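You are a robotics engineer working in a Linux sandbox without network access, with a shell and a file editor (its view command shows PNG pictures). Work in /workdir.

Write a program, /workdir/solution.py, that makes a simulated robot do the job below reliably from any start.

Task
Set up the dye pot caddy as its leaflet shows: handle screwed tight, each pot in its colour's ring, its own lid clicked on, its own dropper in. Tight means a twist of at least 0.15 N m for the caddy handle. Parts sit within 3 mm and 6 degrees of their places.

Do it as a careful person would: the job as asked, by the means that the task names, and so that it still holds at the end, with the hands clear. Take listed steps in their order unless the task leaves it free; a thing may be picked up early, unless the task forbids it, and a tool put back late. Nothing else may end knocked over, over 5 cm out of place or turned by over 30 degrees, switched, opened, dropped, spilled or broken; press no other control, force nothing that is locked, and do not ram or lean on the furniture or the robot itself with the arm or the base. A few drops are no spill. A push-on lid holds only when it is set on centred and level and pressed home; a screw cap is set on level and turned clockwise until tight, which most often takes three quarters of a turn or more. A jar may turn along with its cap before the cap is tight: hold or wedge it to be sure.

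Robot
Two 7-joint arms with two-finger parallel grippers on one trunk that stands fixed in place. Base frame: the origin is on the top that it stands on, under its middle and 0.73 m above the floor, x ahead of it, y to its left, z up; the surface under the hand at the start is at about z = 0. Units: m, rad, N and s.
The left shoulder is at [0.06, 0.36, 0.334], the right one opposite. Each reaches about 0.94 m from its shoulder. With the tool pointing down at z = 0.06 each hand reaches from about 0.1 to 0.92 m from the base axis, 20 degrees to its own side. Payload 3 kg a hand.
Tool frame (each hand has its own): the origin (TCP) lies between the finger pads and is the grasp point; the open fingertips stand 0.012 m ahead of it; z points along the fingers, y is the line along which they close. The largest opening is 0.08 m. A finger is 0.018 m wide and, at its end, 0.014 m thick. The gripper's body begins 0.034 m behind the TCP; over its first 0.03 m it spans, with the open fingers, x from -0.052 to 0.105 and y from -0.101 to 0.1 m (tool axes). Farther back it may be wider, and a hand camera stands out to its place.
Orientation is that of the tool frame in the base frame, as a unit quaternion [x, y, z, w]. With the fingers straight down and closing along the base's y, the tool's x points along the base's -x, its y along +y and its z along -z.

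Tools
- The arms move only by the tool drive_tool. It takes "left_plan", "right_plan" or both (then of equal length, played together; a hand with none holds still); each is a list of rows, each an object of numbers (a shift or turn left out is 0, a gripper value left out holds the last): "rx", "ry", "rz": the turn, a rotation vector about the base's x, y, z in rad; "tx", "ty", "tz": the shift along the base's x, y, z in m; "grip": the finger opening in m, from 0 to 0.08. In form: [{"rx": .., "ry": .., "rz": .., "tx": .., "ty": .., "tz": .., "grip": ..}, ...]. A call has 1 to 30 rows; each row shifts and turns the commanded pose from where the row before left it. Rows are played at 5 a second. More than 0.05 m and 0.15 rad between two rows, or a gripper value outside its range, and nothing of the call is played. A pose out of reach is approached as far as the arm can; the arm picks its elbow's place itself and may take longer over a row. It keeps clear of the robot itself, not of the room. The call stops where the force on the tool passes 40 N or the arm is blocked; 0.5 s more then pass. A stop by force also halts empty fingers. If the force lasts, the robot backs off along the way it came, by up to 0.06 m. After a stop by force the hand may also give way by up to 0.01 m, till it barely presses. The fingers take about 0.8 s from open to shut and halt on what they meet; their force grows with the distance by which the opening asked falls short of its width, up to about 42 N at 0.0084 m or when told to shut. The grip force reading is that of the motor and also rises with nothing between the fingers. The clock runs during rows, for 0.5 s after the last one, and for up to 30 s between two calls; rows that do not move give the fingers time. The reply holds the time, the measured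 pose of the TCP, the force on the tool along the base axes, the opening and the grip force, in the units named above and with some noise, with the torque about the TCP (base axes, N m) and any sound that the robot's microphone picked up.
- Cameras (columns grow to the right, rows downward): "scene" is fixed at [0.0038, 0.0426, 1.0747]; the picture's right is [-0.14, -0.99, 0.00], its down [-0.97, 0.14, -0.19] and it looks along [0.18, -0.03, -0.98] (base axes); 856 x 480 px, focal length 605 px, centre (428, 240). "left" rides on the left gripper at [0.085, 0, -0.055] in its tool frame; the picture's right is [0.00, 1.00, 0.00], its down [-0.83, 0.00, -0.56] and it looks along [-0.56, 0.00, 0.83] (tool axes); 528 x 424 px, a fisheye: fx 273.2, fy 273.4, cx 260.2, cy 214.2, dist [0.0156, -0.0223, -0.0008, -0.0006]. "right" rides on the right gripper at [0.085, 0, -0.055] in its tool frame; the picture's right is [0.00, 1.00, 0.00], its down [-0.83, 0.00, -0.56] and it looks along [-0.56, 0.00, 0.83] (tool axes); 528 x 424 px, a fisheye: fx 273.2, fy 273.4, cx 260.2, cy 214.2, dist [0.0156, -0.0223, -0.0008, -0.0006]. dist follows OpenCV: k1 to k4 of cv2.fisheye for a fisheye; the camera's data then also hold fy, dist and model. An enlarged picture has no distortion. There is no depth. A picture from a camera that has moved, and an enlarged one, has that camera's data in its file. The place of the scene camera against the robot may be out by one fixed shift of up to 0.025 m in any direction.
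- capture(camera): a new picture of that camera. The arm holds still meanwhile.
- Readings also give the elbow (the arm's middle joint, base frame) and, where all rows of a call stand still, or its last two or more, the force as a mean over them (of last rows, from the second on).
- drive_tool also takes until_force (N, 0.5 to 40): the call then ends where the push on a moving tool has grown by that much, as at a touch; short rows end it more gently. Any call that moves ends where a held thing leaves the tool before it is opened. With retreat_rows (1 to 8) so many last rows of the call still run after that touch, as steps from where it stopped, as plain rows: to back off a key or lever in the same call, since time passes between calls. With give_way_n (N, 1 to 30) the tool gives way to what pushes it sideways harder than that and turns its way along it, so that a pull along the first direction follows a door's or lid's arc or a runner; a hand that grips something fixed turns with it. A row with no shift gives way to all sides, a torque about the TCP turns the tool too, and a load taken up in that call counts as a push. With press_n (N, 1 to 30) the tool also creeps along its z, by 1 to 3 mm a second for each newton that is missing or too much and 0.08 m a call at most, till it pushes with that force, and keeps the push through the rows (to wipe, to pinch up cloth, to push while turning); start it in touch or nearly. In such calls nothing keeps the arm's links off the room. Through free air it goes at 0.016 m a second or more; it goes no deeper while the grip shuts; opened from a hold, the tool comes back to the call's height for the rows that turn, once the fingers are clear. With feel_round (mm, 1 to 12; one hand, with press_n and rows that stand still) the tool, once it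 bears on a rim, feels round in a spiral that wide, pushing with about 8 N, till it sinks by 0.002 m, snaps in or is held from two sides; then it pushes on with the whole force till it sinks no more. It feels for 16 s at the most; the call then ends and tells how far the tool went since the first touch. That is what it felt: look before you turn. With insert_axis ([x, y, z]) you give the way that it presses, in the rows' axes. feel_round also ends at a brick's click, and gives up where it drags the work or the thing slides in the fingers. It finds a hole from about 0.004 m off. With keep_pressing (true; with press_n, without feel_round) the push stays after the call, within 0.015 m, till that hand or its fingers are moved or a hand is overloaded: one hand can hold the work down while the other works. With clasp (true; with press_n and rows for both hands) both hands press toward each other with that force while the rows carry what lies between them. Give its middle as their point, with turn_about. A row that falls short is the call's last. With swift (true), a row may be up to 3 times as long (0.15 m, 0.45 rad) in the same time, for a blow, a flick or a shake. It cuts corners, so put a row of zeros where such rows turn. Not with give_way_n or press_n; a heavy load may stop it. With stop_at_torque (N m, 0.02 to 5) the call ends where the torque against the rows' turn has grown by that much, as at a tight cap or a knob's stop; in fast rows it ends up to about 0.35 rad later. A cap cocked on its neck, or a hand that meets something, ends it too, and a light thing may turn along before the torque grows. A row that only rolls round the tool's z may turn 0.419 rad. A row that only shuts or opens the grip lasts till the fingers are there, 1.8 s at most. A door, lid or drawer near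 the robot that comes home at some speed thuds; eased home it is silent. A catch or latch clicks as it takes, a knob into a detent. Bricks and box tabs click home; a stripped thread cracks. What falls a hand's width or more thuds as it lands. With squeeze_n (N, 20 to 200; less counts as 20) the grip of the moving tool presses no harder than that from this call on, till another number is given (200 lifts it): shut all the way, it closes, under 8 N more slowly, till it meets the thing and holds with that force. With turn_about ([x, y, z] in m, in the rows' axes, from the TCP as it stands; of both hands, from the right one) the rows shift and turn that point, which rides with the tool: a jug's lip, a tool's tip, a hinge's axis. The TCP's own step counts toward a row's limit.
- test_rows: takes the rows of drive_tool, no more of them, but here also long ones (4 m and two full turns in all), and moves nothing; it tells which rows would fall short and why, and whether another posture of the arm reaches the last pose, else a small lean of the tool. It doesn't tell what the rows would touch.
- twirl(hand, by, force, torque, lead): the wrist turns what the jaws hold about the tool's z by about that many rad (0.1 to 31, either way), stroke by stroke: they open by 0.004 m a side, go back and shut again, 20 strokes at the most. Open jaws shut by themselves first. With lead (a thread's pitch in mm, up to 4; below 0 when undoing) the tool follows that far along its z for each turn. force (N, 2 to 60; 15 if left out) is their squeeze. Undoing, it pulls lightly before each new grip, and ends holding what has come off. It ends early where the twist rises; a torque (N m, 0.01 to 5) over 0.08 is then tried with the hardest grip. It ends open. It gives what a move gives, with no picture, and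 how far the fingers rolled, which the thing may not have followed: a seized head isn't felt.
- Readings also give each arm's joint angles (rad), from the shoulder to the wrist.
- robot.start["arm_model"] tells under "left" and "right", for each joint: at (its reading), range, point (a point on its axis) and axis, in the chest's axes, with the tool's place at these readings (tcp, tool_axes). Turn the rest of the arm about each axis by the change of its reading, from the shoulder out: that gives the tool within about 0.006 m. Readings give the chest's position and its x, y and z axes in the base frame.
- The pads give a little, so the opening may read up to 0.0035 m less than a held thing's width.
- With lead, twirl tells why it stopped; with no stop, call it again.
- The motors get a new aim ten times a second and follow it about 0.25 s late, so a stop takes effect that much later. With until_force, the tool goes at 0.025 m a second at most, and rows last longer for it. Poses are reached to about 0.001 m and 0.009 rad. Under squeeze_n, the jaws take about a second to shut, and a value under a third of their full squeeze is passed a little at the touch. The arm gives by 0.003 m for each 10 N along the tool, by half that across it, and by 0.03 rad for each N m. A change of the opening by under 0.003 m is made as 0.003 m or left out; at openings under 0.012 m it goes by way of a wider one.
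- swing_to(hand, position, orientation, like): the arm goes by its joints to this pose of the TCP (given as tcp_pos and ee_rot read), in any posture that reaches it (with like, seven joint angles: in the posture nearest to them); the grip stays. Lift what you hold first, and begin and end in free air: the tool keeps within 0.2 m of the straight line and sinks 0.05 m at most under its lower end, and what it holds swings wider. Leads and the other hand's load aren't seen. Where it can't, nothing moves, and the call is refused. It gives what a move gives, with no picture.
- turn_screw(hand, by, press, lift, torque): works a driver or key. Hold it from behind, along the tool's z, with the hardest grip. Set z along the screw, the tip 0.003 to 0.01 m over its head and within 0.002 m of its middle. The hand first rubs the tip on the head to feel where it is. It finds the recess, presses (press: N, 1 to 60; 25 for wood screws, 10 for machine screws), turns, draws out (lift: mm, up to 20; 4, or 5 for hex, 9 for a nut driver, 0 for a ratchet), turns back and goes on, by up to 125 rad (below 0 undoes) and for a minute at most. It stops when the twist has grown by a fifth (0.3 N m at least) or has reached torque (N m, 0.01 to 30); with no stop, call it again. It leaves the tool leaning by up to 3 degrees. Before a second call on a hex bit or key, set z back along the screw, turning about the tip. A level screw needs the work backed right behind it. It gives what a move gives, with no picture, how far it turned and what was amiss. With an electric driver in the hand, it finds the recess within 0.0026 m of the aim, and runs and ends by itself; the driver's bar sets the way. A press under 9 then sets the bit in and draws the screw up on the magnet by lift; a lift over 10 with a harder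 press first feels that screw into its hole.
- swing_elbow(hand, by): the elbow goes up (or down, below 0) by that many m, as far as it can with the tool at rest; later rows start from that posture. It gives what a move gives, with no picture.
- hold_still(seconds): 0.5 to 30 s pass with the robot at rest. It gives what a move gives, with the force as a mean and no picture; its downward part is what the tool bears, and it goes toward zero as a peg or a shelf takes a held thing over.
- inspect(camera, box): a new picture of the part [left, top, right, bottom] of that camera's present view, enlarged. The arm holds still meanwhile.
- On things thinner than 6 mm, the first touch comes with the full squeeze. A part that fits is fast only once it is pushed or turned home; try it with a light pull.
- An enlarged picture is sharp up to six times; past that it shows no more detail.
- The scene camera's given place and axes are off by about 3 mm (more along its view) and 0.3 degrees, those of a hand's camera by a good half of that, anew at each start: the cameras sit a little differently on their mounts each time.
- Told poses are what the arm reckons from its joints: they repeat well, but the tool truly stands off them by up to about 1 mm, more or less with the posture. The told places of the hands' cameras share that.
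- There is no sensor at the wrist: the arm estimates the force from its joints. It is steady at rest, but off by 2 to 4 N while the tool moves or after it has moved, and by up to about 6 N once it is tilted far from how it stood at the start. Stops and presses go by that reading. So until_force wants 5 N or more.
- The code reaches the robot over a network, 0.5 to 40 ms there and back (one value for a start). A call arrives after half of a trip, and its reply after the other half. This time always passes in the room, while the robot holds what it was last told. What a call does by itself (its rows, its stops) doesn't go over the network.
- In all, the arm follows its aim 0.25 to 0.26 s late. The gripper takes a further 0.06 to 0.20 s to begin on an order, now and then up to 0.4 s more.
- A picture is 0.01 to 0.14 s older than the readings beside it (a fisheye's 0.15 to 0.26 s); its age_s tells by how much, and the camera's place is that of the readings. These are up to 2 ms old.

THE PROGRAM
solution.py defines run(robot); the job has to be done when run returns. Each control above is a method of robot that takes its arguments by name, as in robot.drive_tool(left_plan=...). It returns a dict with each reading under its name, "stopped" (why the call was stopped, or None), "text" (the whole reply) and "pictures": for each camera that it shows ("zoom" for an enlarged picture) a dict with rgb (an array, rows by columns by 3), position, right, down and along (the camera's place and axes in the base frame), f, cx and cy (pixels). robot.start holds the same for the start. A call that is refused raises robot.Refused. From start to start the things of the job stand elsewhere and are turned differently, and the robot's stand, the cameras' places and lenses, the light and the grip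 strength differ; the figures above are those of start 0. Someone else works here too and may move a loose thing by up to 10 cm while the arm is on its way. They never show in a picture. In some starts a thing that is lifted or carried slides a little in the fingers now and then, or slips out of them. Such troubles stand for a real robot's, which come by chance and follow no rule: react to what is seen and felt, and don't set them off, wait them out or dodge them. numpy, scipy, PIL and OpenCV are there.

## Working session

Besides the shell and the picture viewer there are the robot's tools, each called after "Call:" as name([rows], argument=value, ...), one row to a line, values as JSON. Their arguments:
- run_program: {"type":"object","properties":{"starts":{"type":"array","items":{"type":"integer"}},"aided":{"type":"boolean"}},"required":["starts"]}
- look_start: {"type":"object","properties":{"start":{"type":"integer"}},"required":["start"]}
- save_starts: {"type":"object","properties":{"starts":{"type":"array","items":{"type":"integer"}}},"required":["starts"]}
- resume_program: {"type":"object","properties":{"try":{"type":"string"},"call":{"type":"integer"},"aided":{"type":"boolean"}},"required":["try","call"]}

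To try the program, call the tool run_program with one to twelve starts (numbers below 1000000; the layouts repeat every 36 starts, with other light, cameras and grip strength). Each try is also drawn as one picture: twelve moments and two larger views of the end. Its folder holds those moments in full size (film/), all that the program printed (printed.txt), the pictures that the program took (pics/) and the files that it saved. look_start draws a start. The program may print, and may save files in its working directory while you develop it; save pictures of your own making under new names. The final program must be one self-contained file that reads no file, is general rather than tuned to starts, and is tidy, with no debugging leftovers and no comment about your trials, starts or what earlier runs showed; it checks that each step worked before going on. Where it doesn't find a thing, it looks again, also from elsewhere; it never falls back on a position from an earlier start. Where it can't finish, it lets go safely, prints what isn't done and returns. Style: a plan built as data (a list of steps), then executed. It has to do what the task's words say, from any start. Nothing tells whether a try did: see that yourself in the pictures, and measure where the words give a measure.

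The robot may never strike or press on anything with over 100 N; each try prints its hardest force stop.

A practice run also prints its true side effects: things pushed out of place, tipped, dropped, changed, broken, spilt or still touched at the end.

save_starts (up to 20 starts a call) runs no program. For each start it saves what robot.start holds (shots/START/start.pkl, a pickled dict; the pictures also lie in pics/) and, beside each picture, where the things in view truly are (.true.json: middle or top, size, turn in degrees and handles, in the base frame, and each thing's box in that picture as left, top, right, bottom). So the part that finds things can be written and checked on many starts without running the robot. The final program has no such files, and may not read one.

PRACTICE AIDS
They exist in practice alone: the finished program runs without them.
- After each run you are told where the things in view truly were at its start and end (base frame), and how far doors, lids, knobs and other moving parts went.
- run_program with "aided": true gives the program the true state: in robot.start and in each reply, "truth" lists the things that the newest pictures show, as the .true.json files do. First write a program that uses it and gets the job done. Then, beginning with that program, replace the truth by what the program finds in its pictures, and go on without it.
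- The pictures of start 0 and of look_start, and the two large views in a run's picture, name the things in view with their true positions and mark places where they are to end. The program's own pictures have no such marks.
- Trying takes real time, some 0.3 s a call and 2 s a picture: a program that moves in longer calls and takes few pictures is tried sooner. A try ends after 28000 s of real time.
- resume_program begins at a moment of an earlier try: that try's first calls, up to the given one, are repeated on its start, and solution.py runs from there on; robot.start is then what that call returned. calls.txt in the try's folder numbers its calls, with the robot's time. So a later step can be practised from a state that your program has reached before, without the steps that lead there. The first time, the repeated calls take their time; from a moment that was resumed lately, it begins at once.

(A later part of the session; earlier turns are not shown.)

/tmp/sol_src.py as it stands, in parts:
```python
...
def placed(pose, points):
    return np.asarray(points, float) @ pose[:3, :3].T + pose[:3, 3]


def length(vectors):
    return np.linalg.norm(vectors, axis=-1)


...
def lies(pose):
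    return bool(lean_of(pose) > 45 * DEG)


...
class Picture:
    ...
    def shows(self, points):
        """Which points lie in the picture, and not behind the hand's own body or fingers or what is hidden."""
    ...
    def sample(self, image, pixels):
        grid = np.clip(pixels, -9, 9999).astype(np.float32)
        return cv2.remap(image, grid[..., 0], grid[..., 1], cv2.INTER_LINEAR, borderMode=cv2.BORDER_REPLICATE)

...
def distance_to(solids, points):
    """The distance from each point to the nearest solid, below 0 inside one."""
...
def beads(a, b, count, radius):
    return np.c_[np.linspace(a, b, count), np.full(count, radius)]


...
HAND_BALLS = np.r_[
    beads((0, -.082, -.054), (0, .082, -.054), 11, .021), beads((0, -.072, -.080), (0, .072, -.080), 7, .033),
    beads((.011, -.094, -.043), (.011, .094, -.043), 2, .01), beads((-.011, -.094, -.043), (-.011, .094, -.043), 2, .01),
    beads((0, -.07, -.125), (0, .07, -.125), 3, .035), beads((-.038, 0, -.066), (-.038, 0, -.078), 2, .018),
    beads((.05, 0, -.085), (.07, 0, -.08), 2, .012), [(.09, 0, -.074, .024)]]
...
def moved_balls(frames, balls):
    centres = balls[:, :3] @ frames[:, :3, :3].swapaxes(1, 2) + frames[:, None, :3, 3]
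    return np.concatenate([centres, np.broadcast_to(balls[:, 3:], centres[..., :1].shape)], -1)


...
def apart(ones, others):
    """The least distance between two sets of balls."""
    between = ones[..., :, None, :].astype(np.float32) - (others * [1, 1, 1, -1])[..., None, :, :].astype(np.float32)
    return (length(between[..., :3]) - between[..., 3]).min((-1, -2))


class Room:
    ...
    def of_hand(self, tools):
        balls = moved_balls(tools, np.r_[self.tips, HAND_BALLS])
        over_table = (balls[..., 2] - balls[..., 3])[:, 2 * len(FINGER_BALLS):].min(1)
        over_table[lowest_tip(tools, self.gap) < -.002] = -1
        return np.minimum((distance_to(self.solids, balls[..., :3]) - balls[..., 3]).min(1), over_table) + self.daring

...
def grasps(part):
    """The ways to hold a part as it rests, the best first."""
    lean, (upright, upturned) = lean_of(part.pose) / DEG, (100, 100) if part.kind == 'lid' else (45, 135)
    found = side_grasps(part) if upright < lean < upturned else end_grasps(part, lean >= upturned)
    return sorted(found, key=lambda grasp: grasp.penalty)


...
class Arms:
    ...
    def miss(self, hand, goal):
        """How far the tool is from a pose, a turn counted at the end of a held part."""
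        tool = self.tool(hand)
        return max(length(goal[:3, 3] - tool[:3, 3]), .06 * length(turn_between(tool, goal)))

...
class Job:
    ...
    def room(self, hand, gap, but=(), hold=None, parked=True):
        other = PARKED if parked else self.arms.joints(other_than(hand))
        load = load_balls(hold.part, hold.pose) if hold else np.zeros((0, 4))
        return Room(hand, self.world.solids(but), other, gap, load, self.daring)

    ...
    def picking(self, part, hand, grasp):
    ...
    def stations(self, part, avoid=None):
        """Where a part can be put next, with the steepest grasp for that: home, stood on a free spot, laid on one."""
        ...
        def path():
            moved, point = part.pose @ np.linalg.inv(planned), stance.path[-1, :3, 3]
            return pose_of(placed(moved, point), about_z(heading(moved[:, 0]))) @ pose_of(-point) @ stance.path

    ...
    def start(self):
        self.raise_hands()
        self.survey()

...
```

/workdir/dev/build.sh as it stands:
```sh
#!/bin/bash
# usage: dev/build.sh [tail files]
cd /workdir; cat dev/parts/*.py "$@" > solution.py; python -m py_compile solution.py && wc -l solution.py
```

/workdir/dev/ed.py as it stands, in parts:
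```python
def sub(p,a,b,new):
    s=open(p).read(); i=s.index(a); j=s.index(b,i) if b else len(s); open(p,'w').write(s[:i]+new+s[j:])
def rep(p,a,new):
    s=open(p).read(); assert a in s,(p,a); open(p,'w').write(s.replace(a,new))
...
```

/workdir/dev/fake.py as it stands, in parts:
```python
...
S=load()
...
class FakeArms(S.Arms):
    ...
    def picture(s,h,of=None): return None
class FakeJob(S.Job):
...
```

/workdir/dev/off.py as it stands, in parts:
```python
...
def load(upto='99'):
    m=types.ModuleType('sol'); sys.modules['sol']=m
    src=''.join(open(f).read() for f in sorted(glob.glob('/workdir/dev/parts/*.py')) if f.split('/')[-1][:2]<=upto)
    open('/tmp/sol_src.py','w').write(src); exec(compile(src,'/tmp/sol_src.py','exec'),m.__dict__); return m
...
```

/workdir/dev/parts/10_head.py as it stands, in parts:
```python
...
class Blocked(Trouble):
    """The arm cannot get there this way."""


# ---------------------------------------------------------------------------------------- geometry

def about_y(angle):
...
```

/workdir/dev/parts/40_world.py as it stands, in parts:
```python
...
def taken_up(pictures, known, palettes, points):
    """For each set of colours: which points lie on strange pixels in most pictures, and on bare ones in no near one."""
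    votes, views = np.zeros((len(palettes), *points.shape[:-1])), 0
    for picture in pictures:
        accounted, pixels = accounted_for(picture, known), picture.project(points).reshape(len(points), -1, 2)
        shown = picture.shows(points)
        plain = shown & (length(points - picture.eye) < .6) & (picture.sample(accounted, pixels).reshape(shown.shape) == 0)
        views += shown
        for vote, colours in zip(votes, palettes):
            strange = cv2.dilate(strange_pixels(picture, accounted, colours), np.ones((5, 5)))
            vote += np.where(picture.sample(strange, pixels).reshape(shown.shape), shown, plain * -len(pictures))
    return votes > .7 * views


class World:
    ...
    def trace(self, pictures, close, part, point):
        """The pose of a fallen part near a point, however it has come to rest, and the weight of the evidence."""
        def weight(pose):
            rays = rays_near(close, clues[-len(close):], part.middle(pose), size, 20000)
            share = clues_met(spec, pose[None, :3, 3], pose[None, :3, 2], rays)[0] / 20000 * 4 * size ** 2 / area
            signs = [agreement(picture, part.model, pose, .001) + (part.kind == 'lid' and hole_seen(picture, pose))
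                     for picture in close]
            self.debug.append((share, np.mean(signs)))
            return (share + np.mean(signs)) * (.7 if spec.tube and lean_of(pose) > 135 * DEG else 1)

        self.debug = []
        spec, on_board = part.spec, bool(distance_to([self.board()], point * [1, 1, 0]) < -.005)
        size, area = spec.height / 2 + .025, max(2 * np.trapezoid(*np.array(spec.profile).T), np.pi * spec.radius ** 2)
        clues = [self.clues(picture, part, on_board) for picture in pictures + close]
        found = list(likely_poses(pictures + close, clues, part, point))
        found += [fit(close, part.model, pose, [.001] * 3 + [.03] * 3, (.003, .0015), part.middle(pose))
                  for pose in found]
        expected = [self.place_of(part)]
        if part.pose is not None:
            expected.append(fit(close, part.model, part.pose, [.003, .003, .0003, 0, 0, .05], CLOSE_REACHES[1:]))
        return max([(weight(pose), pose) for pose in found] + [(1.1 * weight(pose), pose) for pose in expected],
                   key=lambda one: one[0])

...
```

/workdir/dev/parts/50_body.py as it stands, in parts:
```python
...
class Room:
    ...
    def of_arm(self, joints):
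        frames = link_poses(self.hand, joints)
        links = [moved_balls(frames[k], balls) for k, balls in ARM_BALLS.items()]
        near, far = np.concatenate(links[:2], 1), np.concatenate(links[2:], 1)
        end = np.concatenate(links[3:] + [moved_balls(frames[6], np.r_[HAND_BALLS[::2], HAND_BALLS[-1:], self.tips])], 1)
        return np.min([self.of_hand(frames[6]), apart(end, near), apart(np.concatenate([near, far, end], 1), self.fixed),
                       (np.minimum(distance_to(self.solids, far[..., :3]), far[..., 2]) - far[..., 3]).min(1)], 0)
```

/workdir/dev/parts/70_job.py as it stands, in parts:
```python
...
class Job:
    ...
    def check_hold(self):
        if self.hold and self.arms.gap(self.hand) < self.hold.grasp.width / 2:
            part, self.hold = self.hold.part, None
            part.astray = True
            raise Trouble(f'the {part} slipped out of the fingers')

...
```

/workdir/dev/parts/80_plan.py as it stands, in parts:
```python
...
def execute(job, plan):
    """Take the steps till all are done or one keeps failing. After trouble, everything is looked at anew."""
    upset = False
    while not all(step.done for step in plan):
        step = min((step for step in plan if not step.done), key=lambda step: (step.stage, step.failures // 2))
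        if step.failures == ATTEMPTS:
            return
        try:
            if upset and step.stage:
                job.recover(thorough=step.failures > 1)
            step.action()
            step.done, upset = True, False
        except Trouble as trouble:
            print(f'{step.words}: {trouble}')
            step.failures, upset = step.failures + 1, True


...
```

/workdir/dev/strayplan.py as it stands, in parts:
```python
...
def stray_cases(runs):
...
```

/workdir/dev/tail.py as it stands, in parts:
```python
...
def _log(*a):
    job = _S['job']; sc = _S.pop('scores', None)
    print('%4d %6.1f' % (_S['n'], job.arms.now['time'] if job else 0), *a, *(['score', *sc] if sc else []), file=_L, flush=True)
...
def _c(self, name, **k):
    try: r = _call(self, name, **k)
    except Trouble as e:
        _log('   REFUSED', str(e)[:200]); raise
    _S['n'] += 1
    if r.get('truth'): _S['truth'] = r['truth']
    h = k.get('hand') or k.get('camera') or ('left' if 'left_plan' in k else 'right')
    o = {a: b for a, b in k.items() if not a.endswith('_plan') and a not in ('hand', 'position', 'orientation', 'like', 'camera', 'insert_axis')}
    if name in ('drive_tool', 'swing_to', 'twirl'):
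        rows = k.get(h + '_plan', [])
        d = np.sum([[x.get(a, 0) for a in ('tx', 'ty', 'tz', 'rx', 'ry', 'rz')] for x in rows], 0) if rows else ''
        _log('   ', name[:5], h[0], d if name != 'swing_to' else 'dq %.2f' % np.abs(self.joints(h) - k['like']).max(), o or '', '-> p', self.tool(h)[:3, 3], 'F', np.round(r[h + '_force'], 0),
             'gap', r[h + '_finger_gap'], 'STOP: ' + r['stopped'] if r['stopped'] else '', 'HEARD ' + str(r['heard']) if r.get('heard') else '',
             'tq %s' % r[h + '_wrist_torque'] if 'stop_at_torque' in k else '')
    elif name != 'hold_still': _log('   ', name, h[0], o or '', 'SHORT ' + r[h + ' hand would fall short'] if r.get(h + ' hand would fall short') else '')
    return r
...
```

```bash
cd /workdir; dev/build.sh; cat dev/fake.py | head -120; export OMP_NUM_THREADS=1; timeout 550 python dev/strayplan.py dropper runs/029_start9 runs/029_start4
```

```text
1935 solution.py
# kinematic dry run of the planner on true layouts
import sys,time,pickle; sys.path.insert(0,'/workdir/dev')
from off import *
from scipy.spatial.transform import Rotation
S=load()
EXTRA={3:[('lid',.185,-.352)],9:[('lid',.078,-.195)],11:[('lid',.208,-.444)],15:[('pot',.08,.099),('lid',.151,-.082)],19:[('pot',.072,.132)]}
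OTHERS=pickle.load(open('/workdir/dev/others.pkl','rb'))
def true_world(s,W):
    T=things(s); rng=np.random.default_rng(s)
    g=lambda n:[t for t in T if t['name']==n]
    c=g('pot caddy')[0]; W.caddy=S.pose_of([*c['centre'][:2],0],S.about_z(np.radians(c['yaw'])))
    l=g('dye pot caddy leaflet')[0]; W.leaflet=S.pose_of([l['centre'][0]-.0965,l['centre'][1],0])
    h=g('caddy handle')[0]; a=np.radians(h['yaw'])
    W.handle.pose=S.pose_of([*(np.array(h['centre'][:2])-.067*np.array([np.cos(a),np.sin(a)])),0],S.about_z(a))@list(W.handle.rests())[1][0]
    for kind,n in (('pot','dye pot'),('lid','pot lid'),('dropper','dropper')):
        pts=[t['centre'][:2] for t in g(n)]+[e[1:] for e in EXTRA.get(s,[]) if e[0]==kind]
        for col,p in zip(rng.permutation(S.COLOURS),pts):
            part=W.part(kind,str(col)); part.pose=S.pose_of([*p,part.spec.stands])
    b=g('dropper block')[0]; W.block=S.solid(b['centre'],.04,np.array(b['size'][:2])/2,yaw=np.radians(b['yaw']))
    W.others=OTHERS.get(s) or [S.tent(S.pose_of(W.leaflet[:3,3]+[0,sd*.95,0]),.4) for sd in (1,-1)]
class FakeArms(S.Arms):
    def __init__(s,start):
        s.q={h:np.array(start[h+'_joint angles']) for h in S.HANDS}; s.g={h:.08 for h in S.HANDS}; s.heard=[]; s.log=[]; s.way=0; s.job=None
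    def tool(s,h): return S.link_poses(h,s.q[h])[6,0]
    def joints(s,h): return s.q[h]
    def gap(s,h): return s.g[h]
    def push(s,h): return 0
    def call(s,n,**k): return {'stopped':None}
    def drive(s,h,rows,**o):
        T=s.tool(h)
        for r in rows:
            T=S.pose_of(T[:3,3]+[r.get(k,0) for k in('tx','ty','tz')],S.turn_by([r.get(k,0) for k in('rx','ry','rz')])@T[:3,:3])
            q,ok=S.follow(h,s.q[h][None],T[None]); s.q[h]=q[0]
            if not ok[0]: s.log.append('short')
            if 'grip' in r: s.g[h]=r['grip'] or s.job.last.width
        if 'stop_at_torque' in o: return 'torque'
    def swing(s,h,q): s.way+=np.abs(q-s.q[h]).max(); s.q[h]=q; s.log.append('s')
    def picture(s,h,of=None): return None
class FakeJob(S.Job):
    def survey(s):
        s.look_round(S.VIEWS); s.fresh=True
        for p in s.world.parts:
            if p.kind=='lid' and p.astray and p.pose is not None and p.pose[2,3]>.05: p.pose=S.pose_of(p.pose[:3,3]*[1,1,0])
    def check_surroundings(s): pass
    def look_at(s,p,either_way=False): return 0
    def look_in_hand(s): pass
    def look_at_caddy(s,*a): pass
    def check_home(s,p): return True
    def look_at_place(s,p): return s.world.place_of(p)
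    def seat(s,p,place,feel_round): s.lower(place,p.spec.entry-p.spec.seat); return True
    def height_over(s,place):
        h=super().height_over(place); return h
    def take_stance(s,o):
        r=super().take_stance(o)
        if r: s.last=r.grasp or s.last; s.worst=max(s.worst,r.cost)
        else: s.notes.append('NONE')
        return r
    def take(s,part,o):
        super().take(part,o); T=s.tool; s.notes.append(('' if part is s.cur else part.kind+':')+'%s%+.0f'%(s.hand[0],np.degrees(np.arctan2(T[2,0],-T[2,2])))+('R%.0f'%np.degrees(np.arcsin(T[2,1])) if abs(T[2,1])>.05 else ''))
def saved_world(f):
    d=pickle.load(open(f,'rb')); W=S.World()
    for p,(pose,home) in zip(W.parts,d['parts']): p.pose,p.home=pose,home
    W.caddy,W.leaflet,W.block,W.others=d['caddy'],d['leaflet'],d['block'],d['others']; return W
def dry(s,W=None):
    start=pickle.load(open(f'/workdir/shots/{s%36}/start.pkl','rb'))
    class R: pass
    R.start=start; job=FakeJob(R); job.arms=FakeArms(start); job.arms.job=job; job.notes=[]; job.worst=0
    t0=time.time(); out=[]
    job.start()
    if W is None: true_world(s,job.world)
    else: job.world=W
    for part in job.world.parts:
        job.cur=part; job.notes=[]
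        if part.pose is None: out.append('?'); part.home=True; continue
        p0=part.pose[:2,3].round(2)
        try: job.fit_part(part); out.append(','.join(job.notes))
        except S.Trouble as e:
            out.append(f'[{part} {p0}: {job.notes} {e}]'); part.home=True; job.hold=None; job.way_out=None
            job.arms.q={h:S.PARKED.copy() for h in S.HANDS}
    job.finish()
    print(s,*out,'| swings',job.arms.log.count('s'),'short',job.arms.log.count('short'),'way %.0f'%job.arms.way,'worst %.1f'%job.worst,'t %.0f'%(time.time()-t0),flush=True)
if __name__=='__main__':
    for s in sys.argv[1:]:
        if s.isdigit(): dry(int(s))
        else: dry(int(s.split('start')[1].strip('/')),saved_world(sorted(glob.glob(s+'/world*.pkl'))[0]))
t9 g dropper [0.505 0.138 0.01 ] lean 92  FAIL annot be taken so that it fits its place 2s
t9 b dropper [0.538 0.439 0.012] lean 103  FAIL annot be taken so that it fits its place 1s
t4 r dropper [0.577 0.122 0.012] lean 89  FAIL annot be taken so that it fits its place 1s
t4 b dropper [0.559 0.105 0.012] lean 93  FAIL annot be taken so that it fits its place 1s
```

```bash
cd /workdir; cat dev/strayplot.py; cat dev/why.py; cat > /tmp/d9.py <<'E'
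import sys; sys.path.insert(0,'/workdir/dev')
from strayplan import *
for R,W,part,pose in stray_cases(sys.argv[1:]):
    if part.kind!='dropper' or not S.lies(pose): continue
    s=int(R.split('start')[1]); start=pickle.load(open(f'/workdir/shots/{s%36}/start.pkl','rb'))
    class Rb: pass
    Rb.start=start; job=FakeJob(Rb); job.arms=FakeArms(start); job.arms.job=job; job.world=W; job.daring=S.DARING
    part.pose,part.astray,part.home=pose,True,False
    print(R,part,'tip',pose[:3,3].round(3),'top',S.placed(pose,S.UP*.106).round(3),'leaflet',W.leaflet[:2,3].round(3),'block',np.round(W.block,3))
    for g in S.grasps(part):
        n=[len(job.picking(part,h,g)) for h in S.HANDS]
        best=max(job.room('left',g.opening,[part]).of_hand(g.tools))
        hh=(np.linalg.inv(pose)@g.tools[0])[2,3]
        if sum(n) or best>0: print('   h %.3f slant %.0f pen %.1f tools %d room %.4f'%(hh,g.slant/S.DEG,g.penalty,len(g.tools),best),n)
    print([len(p) for p,_ in job.stations(part)])
E
OMP_NUM_THREADS=1 python /tmp/d9.py runs/029_start9 runs/029_start4
```

```text
import sys; sys.path.insert(0,'/workdir/dev')
from strayplan import *
def plot(W,part,c,half=.2,N=400):
    im=np.full((N,N,3),255,np.uint8); k=N/2/half
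    px=lambda p:np.int32(np.c_[N/2-(p[:,1]-c[1])*k,N/2-(p[:,0]-c[0])*k])
    for one in sorted(W.solids([part]),key=lambda o:o[7]):
        C=S.corners_of(one,0); g=int(max(0,220-one[7]*700))
        cv2.fillConvexPoly(im,cv2.convexHull(px(C[:16])),(g,g,g)); cv2.polylines(im,[cv2.convexHull(px(C[:16]))],True,(255,0,0))
    for _,prof,off in part.whole_model:
        C=S.placed(part.pose,S.surface(prof)[2])
        for a,b in zip(C,C[1:]): cv2.fillConvexPoly(im,cv2.convexHull(px(np.r_[a,b])),(0,0,255))
    return im
if __name__=='__main__':
    ims=[];lab=[]
    for spec in sys.argv[1:]:
        r,col,kind=spec.split(':')
        for R,W,part,pose in stray_cases(['runs/029_start'+r]):
            if part.colour[0]==col and part.kind==kind:
                part.pose=pose; ims.append(plot(W,part,part.middle(pose))); lab.append(spec)
    montage(ims,'/tmp/m.png',cols=4,scale=.8,labels=lab)
import sys; sys.path.insert(0,'/workdir/dev')
from fake import *
def job_for(r):
    s=int(r.split('start')[1].strip('/'))
    start=pickle.load(open(f'/workdir/shots/{s%36}/start.pkl','rb'))
    class R: pass
    R.start=start; job=FakeJob(R); job.arms=FakeArms(start); job.arms.job=job; job.notes=[]; job.worst=0
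    job.world=saved_world(sorted(glob.glob(r+'/world*.pkl'))[0]); job.arms.q={h:S.PARKED.copy() for h in S.HANDS}
    return job
def best(job,part,hand,tools,opening):
    room=job.room(hand,opening,[part]); out=[]
    hc=room.of_hand(tools)
    for T,c in zip(tools,hc):
        if c<-.03: continue
        q=S.postures(hand,T)
        if len(q):
            q=q[::3]; a=room.of_arm(q); k=np.argmax(a); out.append((a[k],c,np.degrees(S.heading(T[:,1]))-90,q[k]))
    return hc.max(),sorted(out,key=lambda o:-o[0])
if __name__=='__main__':
    np.set_printoptions(precision=2,suppress=True)
    job=job_for(sys.argv[1]); part=job.world.part(sys.argv[2],sys.argv[3])
    for p in job.world.parts:
        if p is part or p.kind==part.kind: break
        p.home=True
    for g in S.grasps(part):
        for hand in S.HANDS:
            hc,o=best(job,part,hand,g.tools,g.opening); T=g.tools[0]
            if o: print(hand[0],'tilt %.0f pen %.1f h %.3f'%(np.degrees(np.arctan2(T[2,0],-T[2,2])),g.penalty,(np.linalg.inv(part.pose)@T)[2,3]),'handmax %.3f'%hc,'n ik',len(o),'best arm %.3f hand %.3f yaw %.0f'%o[0][:3],o[0][3],'stances',len(job.picking(part,hand,g)))
runs/029_start9 green dropper tip [0.53  0.059 0.012] top [0.499 0.16  0.009] leaflet [0.528 0.171] block [0.47  0.355 0.08  0.997 0.1   0.027 0.    0.04  0.   ]
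[1, 4]
runs/029_start9 blue dropper tip [0.507 0.365 0.031] top [0.547 0.46  0.007] leaflet [0.528 0.171] block [0.47  0.355 0.08  0.997 0.1   0.027 0.    0.04  0.   ]
   h 0.083 slant 58 pen 0.0 tools 1 room 0.0029 [0, 0]
   h 0.083 slant 68 pen 0.3 tools 1 room 0.0020 [0, 0]
   h 0.083 slant 78 pen 0.5 tools 1 room 0.0007 [0, 0]
   h 0.083 slant 78 pen 0.5 tools 1 room 0.0007 [0, 0]
   h 0.083 slant 58 pen 2.0 tools 4 room 0.0022 [0, 0]
[1, 4]
runs/029_start4 red dropper tip [0.494 0.116 0.011] top [0.6   0.124 0.013] leaflet [ 0.518 -0.133] block [0.427 0.123 0.064 0.998 0.098 0.028 0.    0.04  0.   ]
   h 0.022 slant 180 pen 1.5 tools 1 room 0.0058 [6, 6]
   h 0.022 slant 180 pen 1.5 tools 1 room 0.0058 [6, 6]
   h 0.045 slant 180 pen 3.8 tools 4 room 0.0007 [0, 0]
[1, 4]
runs/029_start4 blue dropper tip [0.639 0.126 0.017] top [0.536 0.099 0.011] leaflet [ 0.518 -0.133] block [0.427 0.123 0.064 0.998 0.098 0.028 0.    0.04  0.   ]
[1, 4]
```

```bash
cd /workdir; for r in runs/02[3-8]* runs/030*; do grep -h -o -E "TROUBLE the [a-z ]+ slipped out" $r/log.txt | sed "s|TROUBLE the|$r|; s/slipped out//"; done; ls -d runs/02[3-8]* runs/030* | wc -l; for r in runs/02[3-8]* runs/030*; do grep -H -E "NOT DONE" $r/printed.txt | head -1; done
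```

```text
runs/025_start154 handle 
runs/025_start156 handle 
runs/025_start179 handle 
runs/025_start179 handle 
runs/026_start183 yellow lid 
runs/028_start240 handle 
runs/028_start242 red pot 
runs/030_start312 yellow dropper 
runs/030_start315 red pot 
runs/030_start318 handle 
runs/030_start319 handle 
runs/030_start321 handle 
52
runs/025_start154/printed.txt:NOT DONE: click the green lid on
runs/026_start183/printed.txt:NOT DONE: click the yellow lid on
runs/026_start190/printed.txt:NOT DONE: click the green lid on
runs/028_start240/printed.txt:NOT DONE: stand the handle on its stud
```

```bash
cd /workdir; cat dev/ed.py; awk 'length>120 {print FILENAME":"FNR": "$0}' dev/parts/*.py; cat dev/parts/30_vision.py
```

```text
def sub(p,a,b,new):
    s=open(p).read(); i=s.index(a); j=s.index(b,i) if b else len(s); open(p,'w').write(s[:i]+new+s[j:])
def rep(p,a,new):
    s=open(p).read(); assert a in s,(p,a); open(p,'w').write(s.replace(a,new))
H,T,V,W,B,M,J,P=['/workdir/dev/parts/%s.py'%n for n in('10_head','20_things','30_vision','40_world','50_body','60_motion','70_job','80_plan')]
dev/parts/40_world.py:61:         plain = shown & (length(points - picture.eye) < .6) & (picture.sample(accounted, pixels).reshape(shown.shape) == 0)
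dev/parts/40_world.py:244:         """Take note of where a fallen part is; it may have fallen straight into its place, but a lid needs its click."""
dev/parts/50_body.py:30:     beads((.011, -.094, -.043), (.011, .094, -.043), 2, .01), beads((-.011, -.094, -.043), (-.011, .094, -.043), 2, .01),
dev/parts/50_body.py:97:         slopes = np.concatenate([np.cross(axes, frames[6, :, :3, 3] - frames[..., :3, 3]), .3 * axes], -1).swapaxes(0, 1)
dev/parts/50_body.py:98:         joints = joints + (slopes @ np.linalg.solve(slopes.swapaxes(1, 2) @ slopes + 1e-4 * np.eye(6), miss[..., None]))[..., 0]
dev/parts/50_body.py:150:         end = np.concatenate(links[3:] + [moved_balls(frames[6], np.r_[HAND_BALLS[::2], HAND_BALLS[-1:], self.tips])], 1)
dev/parts/50_body.py:151:         return np.min([self.of_hand(frames[6]), apart(end, near), apart(np.concatenate([near, far, end], 1), self.fixed),
# ------------------------------------------------------------------------------------------ vision

ROUND = np.stack([np.cos(np.arange(49) * np.pi / 24), np.sin(np.arange(49) * np.pi / 24)], -1)
# A finger pad as its hand's camera sees it, in mm: outward from its face, and across the line of sight.
PAD_OUTLINE = ((12.8, .8), (8.6, 12.4), (-1.7, 12.3), (-2.8, 10.4), (-2.5, 8.8), (-4.4, 7.7), (-5.3, 4.9),
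               (-5.3, 2.), (-4.6, -.3), (-2.9, -1.7), (-3.8, -3.8), (-2.6, -8.4), (5.1, -8.7), (12., -.3))


def white_of(rgb):
    """The colour cast of a camera, from a picture that shows mostly table and gripper."""
    pixels = rgb.reshape(-1, 3).astype(float)
    pixels = pixels[pixels.min(1) > 40]
    for _ in range(2):
        tints = pixels / pixels.mean(1, keepdims=True)
        white = np.median(tints, 0)
        pixels = pixels[length(tints - white) < .1]
    return white


def colour_maps(rgb, white):
    """For each colour, how surely each pixel shows it, from 0 to 1."""
    smooth = cv2.GaussianBlur((rgb / white).astype(np.float32), (0, 0), .7)
    hue, sat, value = cv2.split(cv2.cvtColor(smooth, cv2.COLOR_RGB2HSV))
    sat = sat * value / (value + 3) * ramp(value, 12, 24)

    def near(middle, full, none):
        return ramp(np.abs((hue - middle + 180) % 360 - 180), none, full)

    golden = ramp((hue - 37.5) / 5 + (sat - .55) / .25, -.5, .5)
    return {'red': near(0, 9, 21) * ramp(sat, .22, .48),
            'yellow': near(44, 12, 26) * ramp(sat, .28, .55) * golden,
            'green': near(131, 30, 60) * ramp(sat, .14, .38),
            'blue': near(222, 14, 30) * ramp(sat, .22, .46),
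            'other': near(290, 40, 50) * ramp(sat, .3, .45),
            'pale': ramp(sat, .38, .22) * ramp(value, 30, 60),
            'wood': near(32, 12, 20) * ramp(sat, .14, .30) * (1 - golden * ramp(sat, .28, .55))}


class Picture:
    """A picture of a hand camera, with the pose and the finger gap of that hand and the camera's place on it."""

    def __init__(self, data, white, tool, gap, mount=None):
        self.eye = np.array(data['position']) if mount is None else placed(tool, mount)
        self.axes = np.array([data['right'], data['down'], data['along']])
        self.focal = np.array([data['f'], data.get('fy') or data['f']])
        self.centre = np.array([data['cx'], data['cy']]) - .5
        self.dist = data.get('dist')
        self.size = np.array(data['rgb'].shape[1::-1])
        self.maps = colour_maps(data['rgb'], white)
        self.smooth = cv2.GaussianBlur(data['rgb'].astype(np.float32), (0, 0), .7)
        self.tool, self.from_base, self.gap = tool, np.linalg.inv(tool), gap
        self.hidden = None

    def _bent(self, angle):
        return np.polyval([*self.dist[::-1], 1], angle ** 2)

    def project(self, points):
        seen = (points - self.eye) @ self.axes.T
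        if self.dist is None:
            return seen[..., :2] / np.maximum(seen[..., 2:], 1e-3) * self.focal + self.centre
        side = length(seen[..., :2])[..., None] + 1e-12
        angle = np.minimum(np.arctan2(side, seen[..., 2:]), 1.5)
        return seen[..., :2] / side * angle * self._bent(angle) * self.focal + self.centre

    def on_level(self, pixels, height):
        """Where the rays through these pixels meet a level plane."""
        flat = (pixels - self.centre) / self.focal
        if self.dist is not None:
            angle = side = length(flat)[..., None] + 1e-12
            for _ in range(4):
                angle = side / self._bent(angle)
            flat = flat / side * np.tan(np.minimum(angle, 1.5))
        rays = flat @ self.axes[:2] + self.axes[2]
        return self.eye + rays * (height - self.eye[2]) / np.minimum(rays[..., 2:], -1e-3)

    def shows(self, points):
        """Which points lie in the picture, and not behind the hand's own body or fingers or what is hidden."""
        pixels = self.project(points)
        inside = ((pixels > 3) & (pixels < self.size - 4)).all(-1)
        if self.hidden is not None:
            columns, rows = np.moveaxis(np.clip(pixels, 0, self.size - 1).astype(int), -1, 0)
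            inside &= self.hidden[rows, columns] == 0
        eye = placed(self.from_base, self.eye)
        rays = placed(self.from_base, points) - eye
        inside &= rays @ (self.from_base[:3, :3] @ self.axes[2]) > np.cos(1.03) * length(rays)
        inside &= rays[..., 2] > -.38 * rays[..., 0]
        for x in (.011, 0., -.011):
            share = (x - eye[0]) / np.minimum(rays[..., 0], -1e-6)
            _, y, z = np.moveaxis(eye + share[..., None] * rays, -1, 0)
            out = np.abs(y) - self.gap / 2
            inside &= ~((share < 1.03) & (z < .014) & (out > -.002) & (out < .018 - np.minimum(z, 0)))
        return inside

    def sample(self, image, pixels):
        grid = np.clip(pixels, -9, 9999).astype(np.float32)
        return cv2.remap(image, grid[..., 0], grid[..., 1], cv2.INTER_LINEAR, borderMode=cv2.BORDER_REPLICATE)

    def paint(self, mask, points, value=1):
        """Fill the convex outline of these points."""
        pixels = np.clip(self.project(points.reshape(-1, 3)), -4000, 4000)
        cv2.fillConvexPoly(mask, cv2.convexHull(np.int32(pixels * 16)), value, shift=4)

    def silhouette(self, model, pose):
        mask = np.zeros(self.size[::-1], np.uint8)
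        for _, profile, offset in model:
            circles = placed(pose @ offset, surface(profile)[2])
            for pair in zip(circles, circles[1:]):
                self.paint(mask, np.array(pair))
        return mask

    def hide(self, model, pose):
        """Take note of a thing in the way, so that nothing is looked for behind it."""
        mask = cv2.dilate(self.silhouette(model, pose), np.ones((11, 11)))
        self.hidden = mask if self.hidden is None else mask | self.hidden

    def blobs(self, colour):
        outlines, _ = cv2.findContours(np.uint8(self.maps[colour] > .5), cv2.RETR_EXTERNAL, cv2.CHAIN_APPROX_NONE)
        return [outline[:, 0].astype(float) for outline in outlines if len(outline) > 20]


def mount_of(picture):
    """Where a camera truly sits in its tool's frame, by where it sees the open finger pads."""
    corners = np.array(PAD_OUTLINE) / 1000
    sides = np.roll(corners, -1, 0) - corners
    flat = np.concatenate([corners + share * sides for share in (.2, .4, .6, .8)])
    out = np.tile(sides[:, ::-1] * [1, -1] / length(sides)[:, None], (4, 1))
    weights = np.tile(length(sides), 8)

    def misfit(error, step):
        rims = np.array([flat - step * out, flat + step * out])
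        points = [.003, picture.gap / 2, -.002] + rims @ [[0, 1, 0], [.55, 0, .835]]
        points = np.concatenate([points, points * [1, -1, 1]], 1) - error
        inside, outside = picture.sample(picture.smooth, picture.project(placed(picture.tool, points))).mean(-1)
        return -weights @ np.minimum((outside - inside) / (outside + inside + 20), .3)

    error = np.zeros(3)
    for step in (.0015, .0005):
        simplex = error + np.r_[np.zeros((1, 3)), np.eye(3) * step]
        error = minimize(misfit, error, (step,), 'Nelder-Mead',
                         options={'initial_simplex': simplex, 'xatol': 2e-5, 'fatol': 1}).x
    return placed(picture.from_base, picture.eye) + error * (length(error) < .008)


@lru_cache(maxsize=None)
def surface(profile):
    """Points and normals of a round piece, as grids along and around it, and its circles."""
    def spun(rows):
        rows = np.array(rows)[:, None]
        return np.concatenate([rows[..., :1] * ROUND, rows[..., 1:] + 0 * ROUND[:, :1]], -1)

    points, normals = [profile[0]], [(0., -1.)]
    for a, b in zip(np.array(profile), np.array(profile[1:])):
        count = 2 + int(length(b - a) / .003)
        points += list(np.linspace(a, b, count))
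        normals += [np.array([b[1] - a[1], a[0] - b[0]]) / length(b - a)] * count
    return spun(points + [profile[-1]]), spun(normals + [(0., 1.)]), spun(profile)


def outline(picture, model, pose):
    """For each piece: its colour, the points of its outline that the picture shows, their normals."""
    mask = None
    for colour, profile, offset in model:
        frame = pose @ offset
        grid = np.concatenate([placed(frame, surface(profile)[0]), surface(profile)[1] @ frame[:3, :3].T], -1)
        facing = ((picture.eye - grid[..., :3]) * grid[..., 3:]).sum(-1)
        found = []
        for one, other in ((np.s_[:-1], np.s_[1:]), (np.s_[:, :-1], np.s_[:, 1:])):
            turns = facing[one] * facing[other] < 0
            share = (facing[one][turns] / (facing[one][turns] - facing[other][turns]))[:, None]
            found.append(grid[one][turns] * (1 - share) + grid[other][turns] * share)
        found = np.concatenate(found)
        found = found[picture.shows(found[:, :3])]
        if len(found):
            mask = picture.silhouette(model, pose) if mask is None else mask
            points, normals = found[:, :3], found[:, 3:] / length(found[:, 3:])[:, None]
            pixel = length(points - picture.eye)[:, None] / picture.focal[0]
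            free = picture.sample(mask, picture.project(points + 2.5 * pixel * normals)[None])[0] == 0
            if free.any():
                yield colour, points[free], normals[free]


def edges(picture, model, pose, reach):
    """Look for the colour's edge across the outline. Gives points, normals, offsets, clearness."""
    found = [np.zeros((0, 8))]
    for colour, points, normals in outline(picture, model, pose):
        span = np.maximum(reach, 3 * length(points - picture.eye) / picture.focal[0])
        steps = span[:, None] * np.linspace(-1, 1, 40)
        pixels = picture.project(points[:, None] + steps[..., None] * normals[:, None])
        values = picture.sample(picture.maps[colour], pixels)
        if picture.dist is None and reach < .0025:      # seen edge-on, a glossy wall mirrors what is round it
            rgb = picture.sample(picture.smooth, pixels)
            contrast = length(rgb - rgb[:, -6:].mean(1, keepdims=True))
            contrast = contrast / np.maximum(contrast[:, :12].mean(1, keepdims=True), 24)
            values = np.maximum(values * (colour != 'pale'), ramp(contrast, .25, .75))
        sums = np.cumsum(values - .5, 1)
        last = np.clip(sums.argmax(1), 2, 36)
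        peak = sums[np.arange(len(last)), last]
        clear = peak / (last + 1) - (sums[:, -1] - peak) / (39 - last)
        found.append(np.c_[points, normals, span * (2 * last - 38) / 39, np.clip(clear, 0, 1)])
    found = np.concatenate(found)
    return found[:, :3], found[:, 3:6], found[:, 6], found[:, 7]


def agreement(picture, model, pose, slack):
    """How much of a model's outline the picture bears out, from 0 to 1."""
    points, _, offsets, clear = edges(picture, model, pose, 2.5 * slack)
    slack = np.maximum(slack, 1.2 * length(points - picture.eye) / picture.focal[0])
    return (clear / (1 + (offsets / slack / 1.5) ** 4)).sum() / max(len(clear), 10)


def share_in_view(picture, model, pose):
    return np.mean([picture.shows(placed(pose @ offset, surface(profile)[2])).mean() for _, profile, offset in model])


def fit(pictures, model, pose, spread, reaches, pivot=None):
    """Move a model till its outline lies on the edges in the pictures.

    spread: how far it may be off in shift and turn (six numbers, or a 6 x 6 matrix of such ways).
    reaches: how far from the outline the edges are looked for, round by round.
    """
    ways = np.diag(spread) if np.ndim(spread) == 1 else spread
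    pivot = pose[:3, 3] if pivot is None else pivot
    first, moved = pose, np.zeros(6)
    for reach in reaches:
        found = [edges(picture, model, pose, reach) for picture in pictures]
        points, normals, offsets, clear = (np.concatenate(column) for column in zip(*found))
        slopes = np.c_[normals, np.cross(points - pivot, normals)] @ ways
        wanted, weights = offsets + slopes @ moved, ramp(clear, .3, .8)
        for scale in (reach, reach / 2, reach / 4):
            weighted = slopes.T * weights / (1 + ((wanted - slopes @ moved) / scale) ** 2) ** 2 / (reach / 2) ** 2
            moved = np.linalg.solve(weighted @ slopes + np.eye(6), weighted @ wanted)
        shift, turn = (ways @ moved)[:3], turn_by((ways @ moved)[3:])
        pose = pose_of(pivot + shift + turn @ (first[:3, 3] - pivot), turn @ first[:3, :3])
    return pose


def patches(picture, piece, rest):
    """Patches of a piece's colour and size: where its middle would be, and their long direction."""
    colour, profile, offset = piece
    radius, low, high = max(r for r, _ in profile), profile[0][1], profile[-1][1]
    middle = placed(rest @ offset, UP * (low + high) / 2)
    for blob in picture.blobs(colour):
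        points = picture.on_level(blob, middle[2])[:, :2]
        centre, sides, angle = cv2.minAreaRect(np.float32(points))
        if 1.1 * radius < min(sides) and max(sides) < 4 * radius + 2 * (high - low):
            yield np.array(centre), angle * DEG + (np.pi / 2 if sides[1] > sides[0] else 0), middle[:2]


def guesses(picture, model, rest):
    """Poses in which a model could explain patches of the picture; rest is its pose at the origin."""
    def pose(centre, middle, yaw):
        return pose_of([*centre, 0], about_z(yaw)) @ shifted(rest, [*-middle, 0])

    found = [list(patches(picture, piece, rest)) for piece in model]
    if len(model) == 1:
        for centre, along, middle in found[0]:
            for yaw in (along, along + np.pi) if abs(rest[2, 2]) < .5 else (0.,):
                yield pose(centre, middle, yaw)
    for ones, others in itertools.combinations(found, 2):
        for (a, _, own_a), (b, _, own_b) in itertools.product(ones, others):
            if abs(length(b - a) / length(own_b - own_a) - 1) < .12:
                yield pose((a + b) / 2, (own_a + own_b) / 2, heading(b - a) - heading(own_b - own_a))


def search(pictures, model, rest, allowed):
    """All poses of a model that the pictures bear out, each with the weight of the evidence."""
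    spread = np.array([.01, .01, .001, 0, 0, .15 if len(model) > 1 or abs(rest[2, 2]) < .5 else 0])
    found = []
    for picture in pictures:
        for guess in filter(allowed, guesses(picture, model, rest)):
            if any(np.abs(guess - pose)[:3, 3].max() < .008 and np.abs(guess - pose).max() < .2 for _, pose in found):
                continue
            pose = fit([picture], model, guess, spread, (.012, .006))
            if agreement(picture, model, pose, .0015) < .4:
                continue
            pose, weight = fit(pictures, model, pose, spread, (.008, .005)), 0.
            for view in pictures:
                share = share_in_view(view, model, pose)
                if share > .3:
                    own = fit([view], model, pose, spread / 10, (.005,))
                    weight += max(agreement(view, model, own, .0015) - .45, -.12) * share ** 2
            found.append((weight, pose))
    return found


def rays_near(pictures, clues, point, reach, count):
    """Rays of the pictures that pass a point within some reach: directions, moments, and their pixels' clues."""
    found, random = [], np.random.default_rng(0)
    for picture, clue in zip(pictures, clues):
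        targets = point + random.uniform(-reach, reach, (count // len(pictures), 2)) @ picture.axes[:2]
        ways = (targets - picture.eye) / length(targets - picture.eye)[:, None]
        found.append(np.c_[ways, np.cross(picture.eye, ways), picture.sample(clue, picture.project(targets)[None])[0]])
    found = np.concatenate(found).astype(np.float32)
    return np.split(found[np.abs(found[:, 6]) > .05], (3, 6), 1)


def clues_met(spec, feet, axes, rays):
    """For many poses of a part, given by its lower end and its axis: the sum of the clues on the rays that meet it."""
    (ways, moments, clues), feet, axes = rays, feet.astype(np.float32), axes.astype(np.float32)
    along = axes @ ways.T
    across = 1.000001 - along ** 2
    miss = (axes @ moments.T - np.cross(axes, feet) @ ways.T) ** 2 / across
    nearest = (axes @ np.cross(ways, moments).T + along * (feet @ ways.T) - (axes * feet).sum(1)[:, None]) / across
    slant = across / (along ** 2 + 1e-6)
    met = miss < np.interp(nearest, *np.array(spec.profile).T[::-1], 0, 0) ** 2
    for radius, height in spec.profile:
        met |= miss + slant * (nearest - height) ** 2 < radius ** 2
    return (met @ clues)[:, 0]


def likely_poses(pictures, clues, part, point):
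    """The poses near a point, one each way up, in which a part explains the most."""
    spec, random = part.spec, np.random.default_rng(0)
    height = (spec.profile[0][1] + spec.profile[-1 - 2 * (part.kind == 'lid')][1]) / 2
    size, rim = max(spec.height - height, spec.radius), np.array(spec.profile + spec.tube)

    def improved(points, axes, rays, spreads):
        for spread in spreads:
            feet = points - height * axes
            lowest = (feet[:, 2:] + axes[:, 2:] * rim[:, 1] - length(axes[:, :2])[:, None] * rim[:, 0]).min(1)
            best = np.argsort(-clues_met(spec, feet, axes, rays) * ramp(lowest, -.012, -.002))[:60].repeat(15)
            shifts, turns = random.normal(0, spread, (2, len(best), 3))
            points, axes = points[best] + shifts, axes[best] + turns / size
            axes /= length(axes)[:, None]
        return points[:1], axes[:1]

    points, axes = improved(point + random.normal(0, size / 2, (6000, 3)), Rotation.random(6000, 0).apply(UP),
                            rays_near(pictures, clues, point, 2 * size + .01, 4000), (.008, .006, .004, .003, 0))
    rays = rays_near(pictures, clues, points[0], size + .015, 6000)
    for way in (1, -1):
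        (middle,), (axis,) = improved(points, way * axes, rays, (.004, .003, .002, .001, .0005, 0))
        yield pose_of(middle, about_z(heading(axis)) @ about_y(np.arccos(axis[2]))) @ pose_of(-height * UP)


def hole_seen(picture, pose):
    """How much darker a lid's hole is than the rim round it, at the end that faces the camera."""
    height = LID_HOLE[int((picture.eye - pose[:3, 3]) @ pose[:3, 2] > 0)]
    circles = placed(pose, [np.c_[ROUND * radius, [height] * len(ROUND)] for radius in (.003, .0075)])
    hole, rim = picture.sample(picture.smooth, picture.project(circles)).max(-1).mean(-1)
    return 1 - hole / (rim + 1) if picture.shows(circles).all() else 0.
```

```bash
cd /workdir; cat > /tmp/e.py <<'E'
import sys; sys.path.insert(0,'/workdir/dev')
from ed import *
rep(W,"""        shown = picture.shows(points)
        plain = shown & (length(points - picture.eye) < .6) & (picture.sample(accounted, pixels).reshape(shown.shape) == 0)
""","""        shown, near = picture.shows(points), length(points - picture.eye) < .6
        plain = shown & near & (picture.sample(accounted, pixels).reshape(shown.shape) == 0)
""")
rep(W,'''"""Take note of where a fallen part is; it may have fallen straight into its place, but a lid needs its click."""''','''"""Take note of where a fallen part is. It may have fallen into its place, but a lid needs its click."""''')
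rep(W,"            self.debug.append((share, np.mean(signs)))\n","")
rep(W,"        self.debug = []\n","")
rep(B,"""    beads((.011, -.094, -.043), (.011, .094, -.043), 2, .01), beads((-.011, -.094, -.043), (-.011, .094, -.043), 2, .01),
""","""    [(x, y, -.043, .01) for x in (.011, -.011) for y in (-.094, .094)],
""")
rep(B,"""        slopes = np.concatenate([np.cross(axes, frames[6, :, :3, 3] - frames[..., :3, 3]), .3 * axes], -1).swapaxes(0, 1)
        joints = joints + (slopes @ np.linalg.solve(slopes.swapaxes(1, 2) @ slopes + 1e-4 * np.eye(6), miss[..., None]))[..., 0]
""","""        levers = frames[6, :, :3, 3] - frames[..., :3, 3]
        slopes = np.concatenate([np.cross(axes, levers), .3 * axes], -1).swapaxes(0, 1)
        damped = slopes.swapaxes(1, 2) @ slopes + 1e-4 * np.eye(6)
        joints = joints + (slopes @ np.linalg.solve(damped, miss[..., None]))[..., 0]
""")
sub(B,"        end = np.concatenate(links[3:]","(np.minimum(distance_to(self.solids, far","""        hand = moved_balls(frames[6], np.r_[HAND_BALLS[::2], HAND_BALLS[-1:], self.tips])
        end, whole = np.concatenate(links[3:] + [hand], 1), np.concatenate(links + [hand], 1)
        return np.min([self.of_hand(frames[6]), apart(end, near), apart(whole, self.fixed),
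                       """)
rep(H,'''    """The arm cannot get there this way."""
''','''    """The arm cannot get there this way."""


MISHAPS = (Trouble, ValueError, LookupError, cv2.error)     # a picture that gives no result counts as trouble, too
''')
rep(P,"        except Trouble as trouble:\n            print(f'{step","        except MISHAPS as trouble:\n            print(f'{step")
rep(P,"    except Trouble as trouble:\n        print('The hands","    except MISHAPS as trouble:\n        print('The hands")
rep('/workdir/dev/tail.py',"""        except Trouble as e:
            if not getattr(e, 'seen', 0): _log(name, 'TROUBLE', e)
""","""        except Exception as e:
            if not getattr(e, 'seen', 0): _log(name, 'TROUBLE', e if isinstance(e, Trouble) else _tb.format_exc())
""")
E
python /tmp/e.py; awk 'length>120 {print FILENAME":"FNR": "$0}' dev/parts/*.py; dev/build.sh; export OMP_NUM_THREADS=1; python dev/fake.py runs/030_start312 runs/030_start321 4; dev/build.sh dev/tail.py
```

```text
1939 solution.py
312 l+35R15,l+0 l-10 l-10 l+0 l+20 l-10 l-10 r+10 l-10 l-0 l-0 l+0 l+0 | swings 72 short 0 way 54 worst 2.4 t 58
321 l+0R-15,r-25R15,NONE,r+0 r+10 r-10 r+10 r-10 r+10 l-10 r-10 r-10 l-0 l-0 l+0 l-0 | swings 76 short 0 way 60 worst 2.4 t 53
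4 r+45,l+0 l+10 r-0 l+10 l-10 r+0,NONE,NONE,NONE,l-10 l+0 l-10 ? l-0 l+0 l-0 l-10 | swings 68 short 0 way 53 worst 2.6 t 76
2040 solution.py
```

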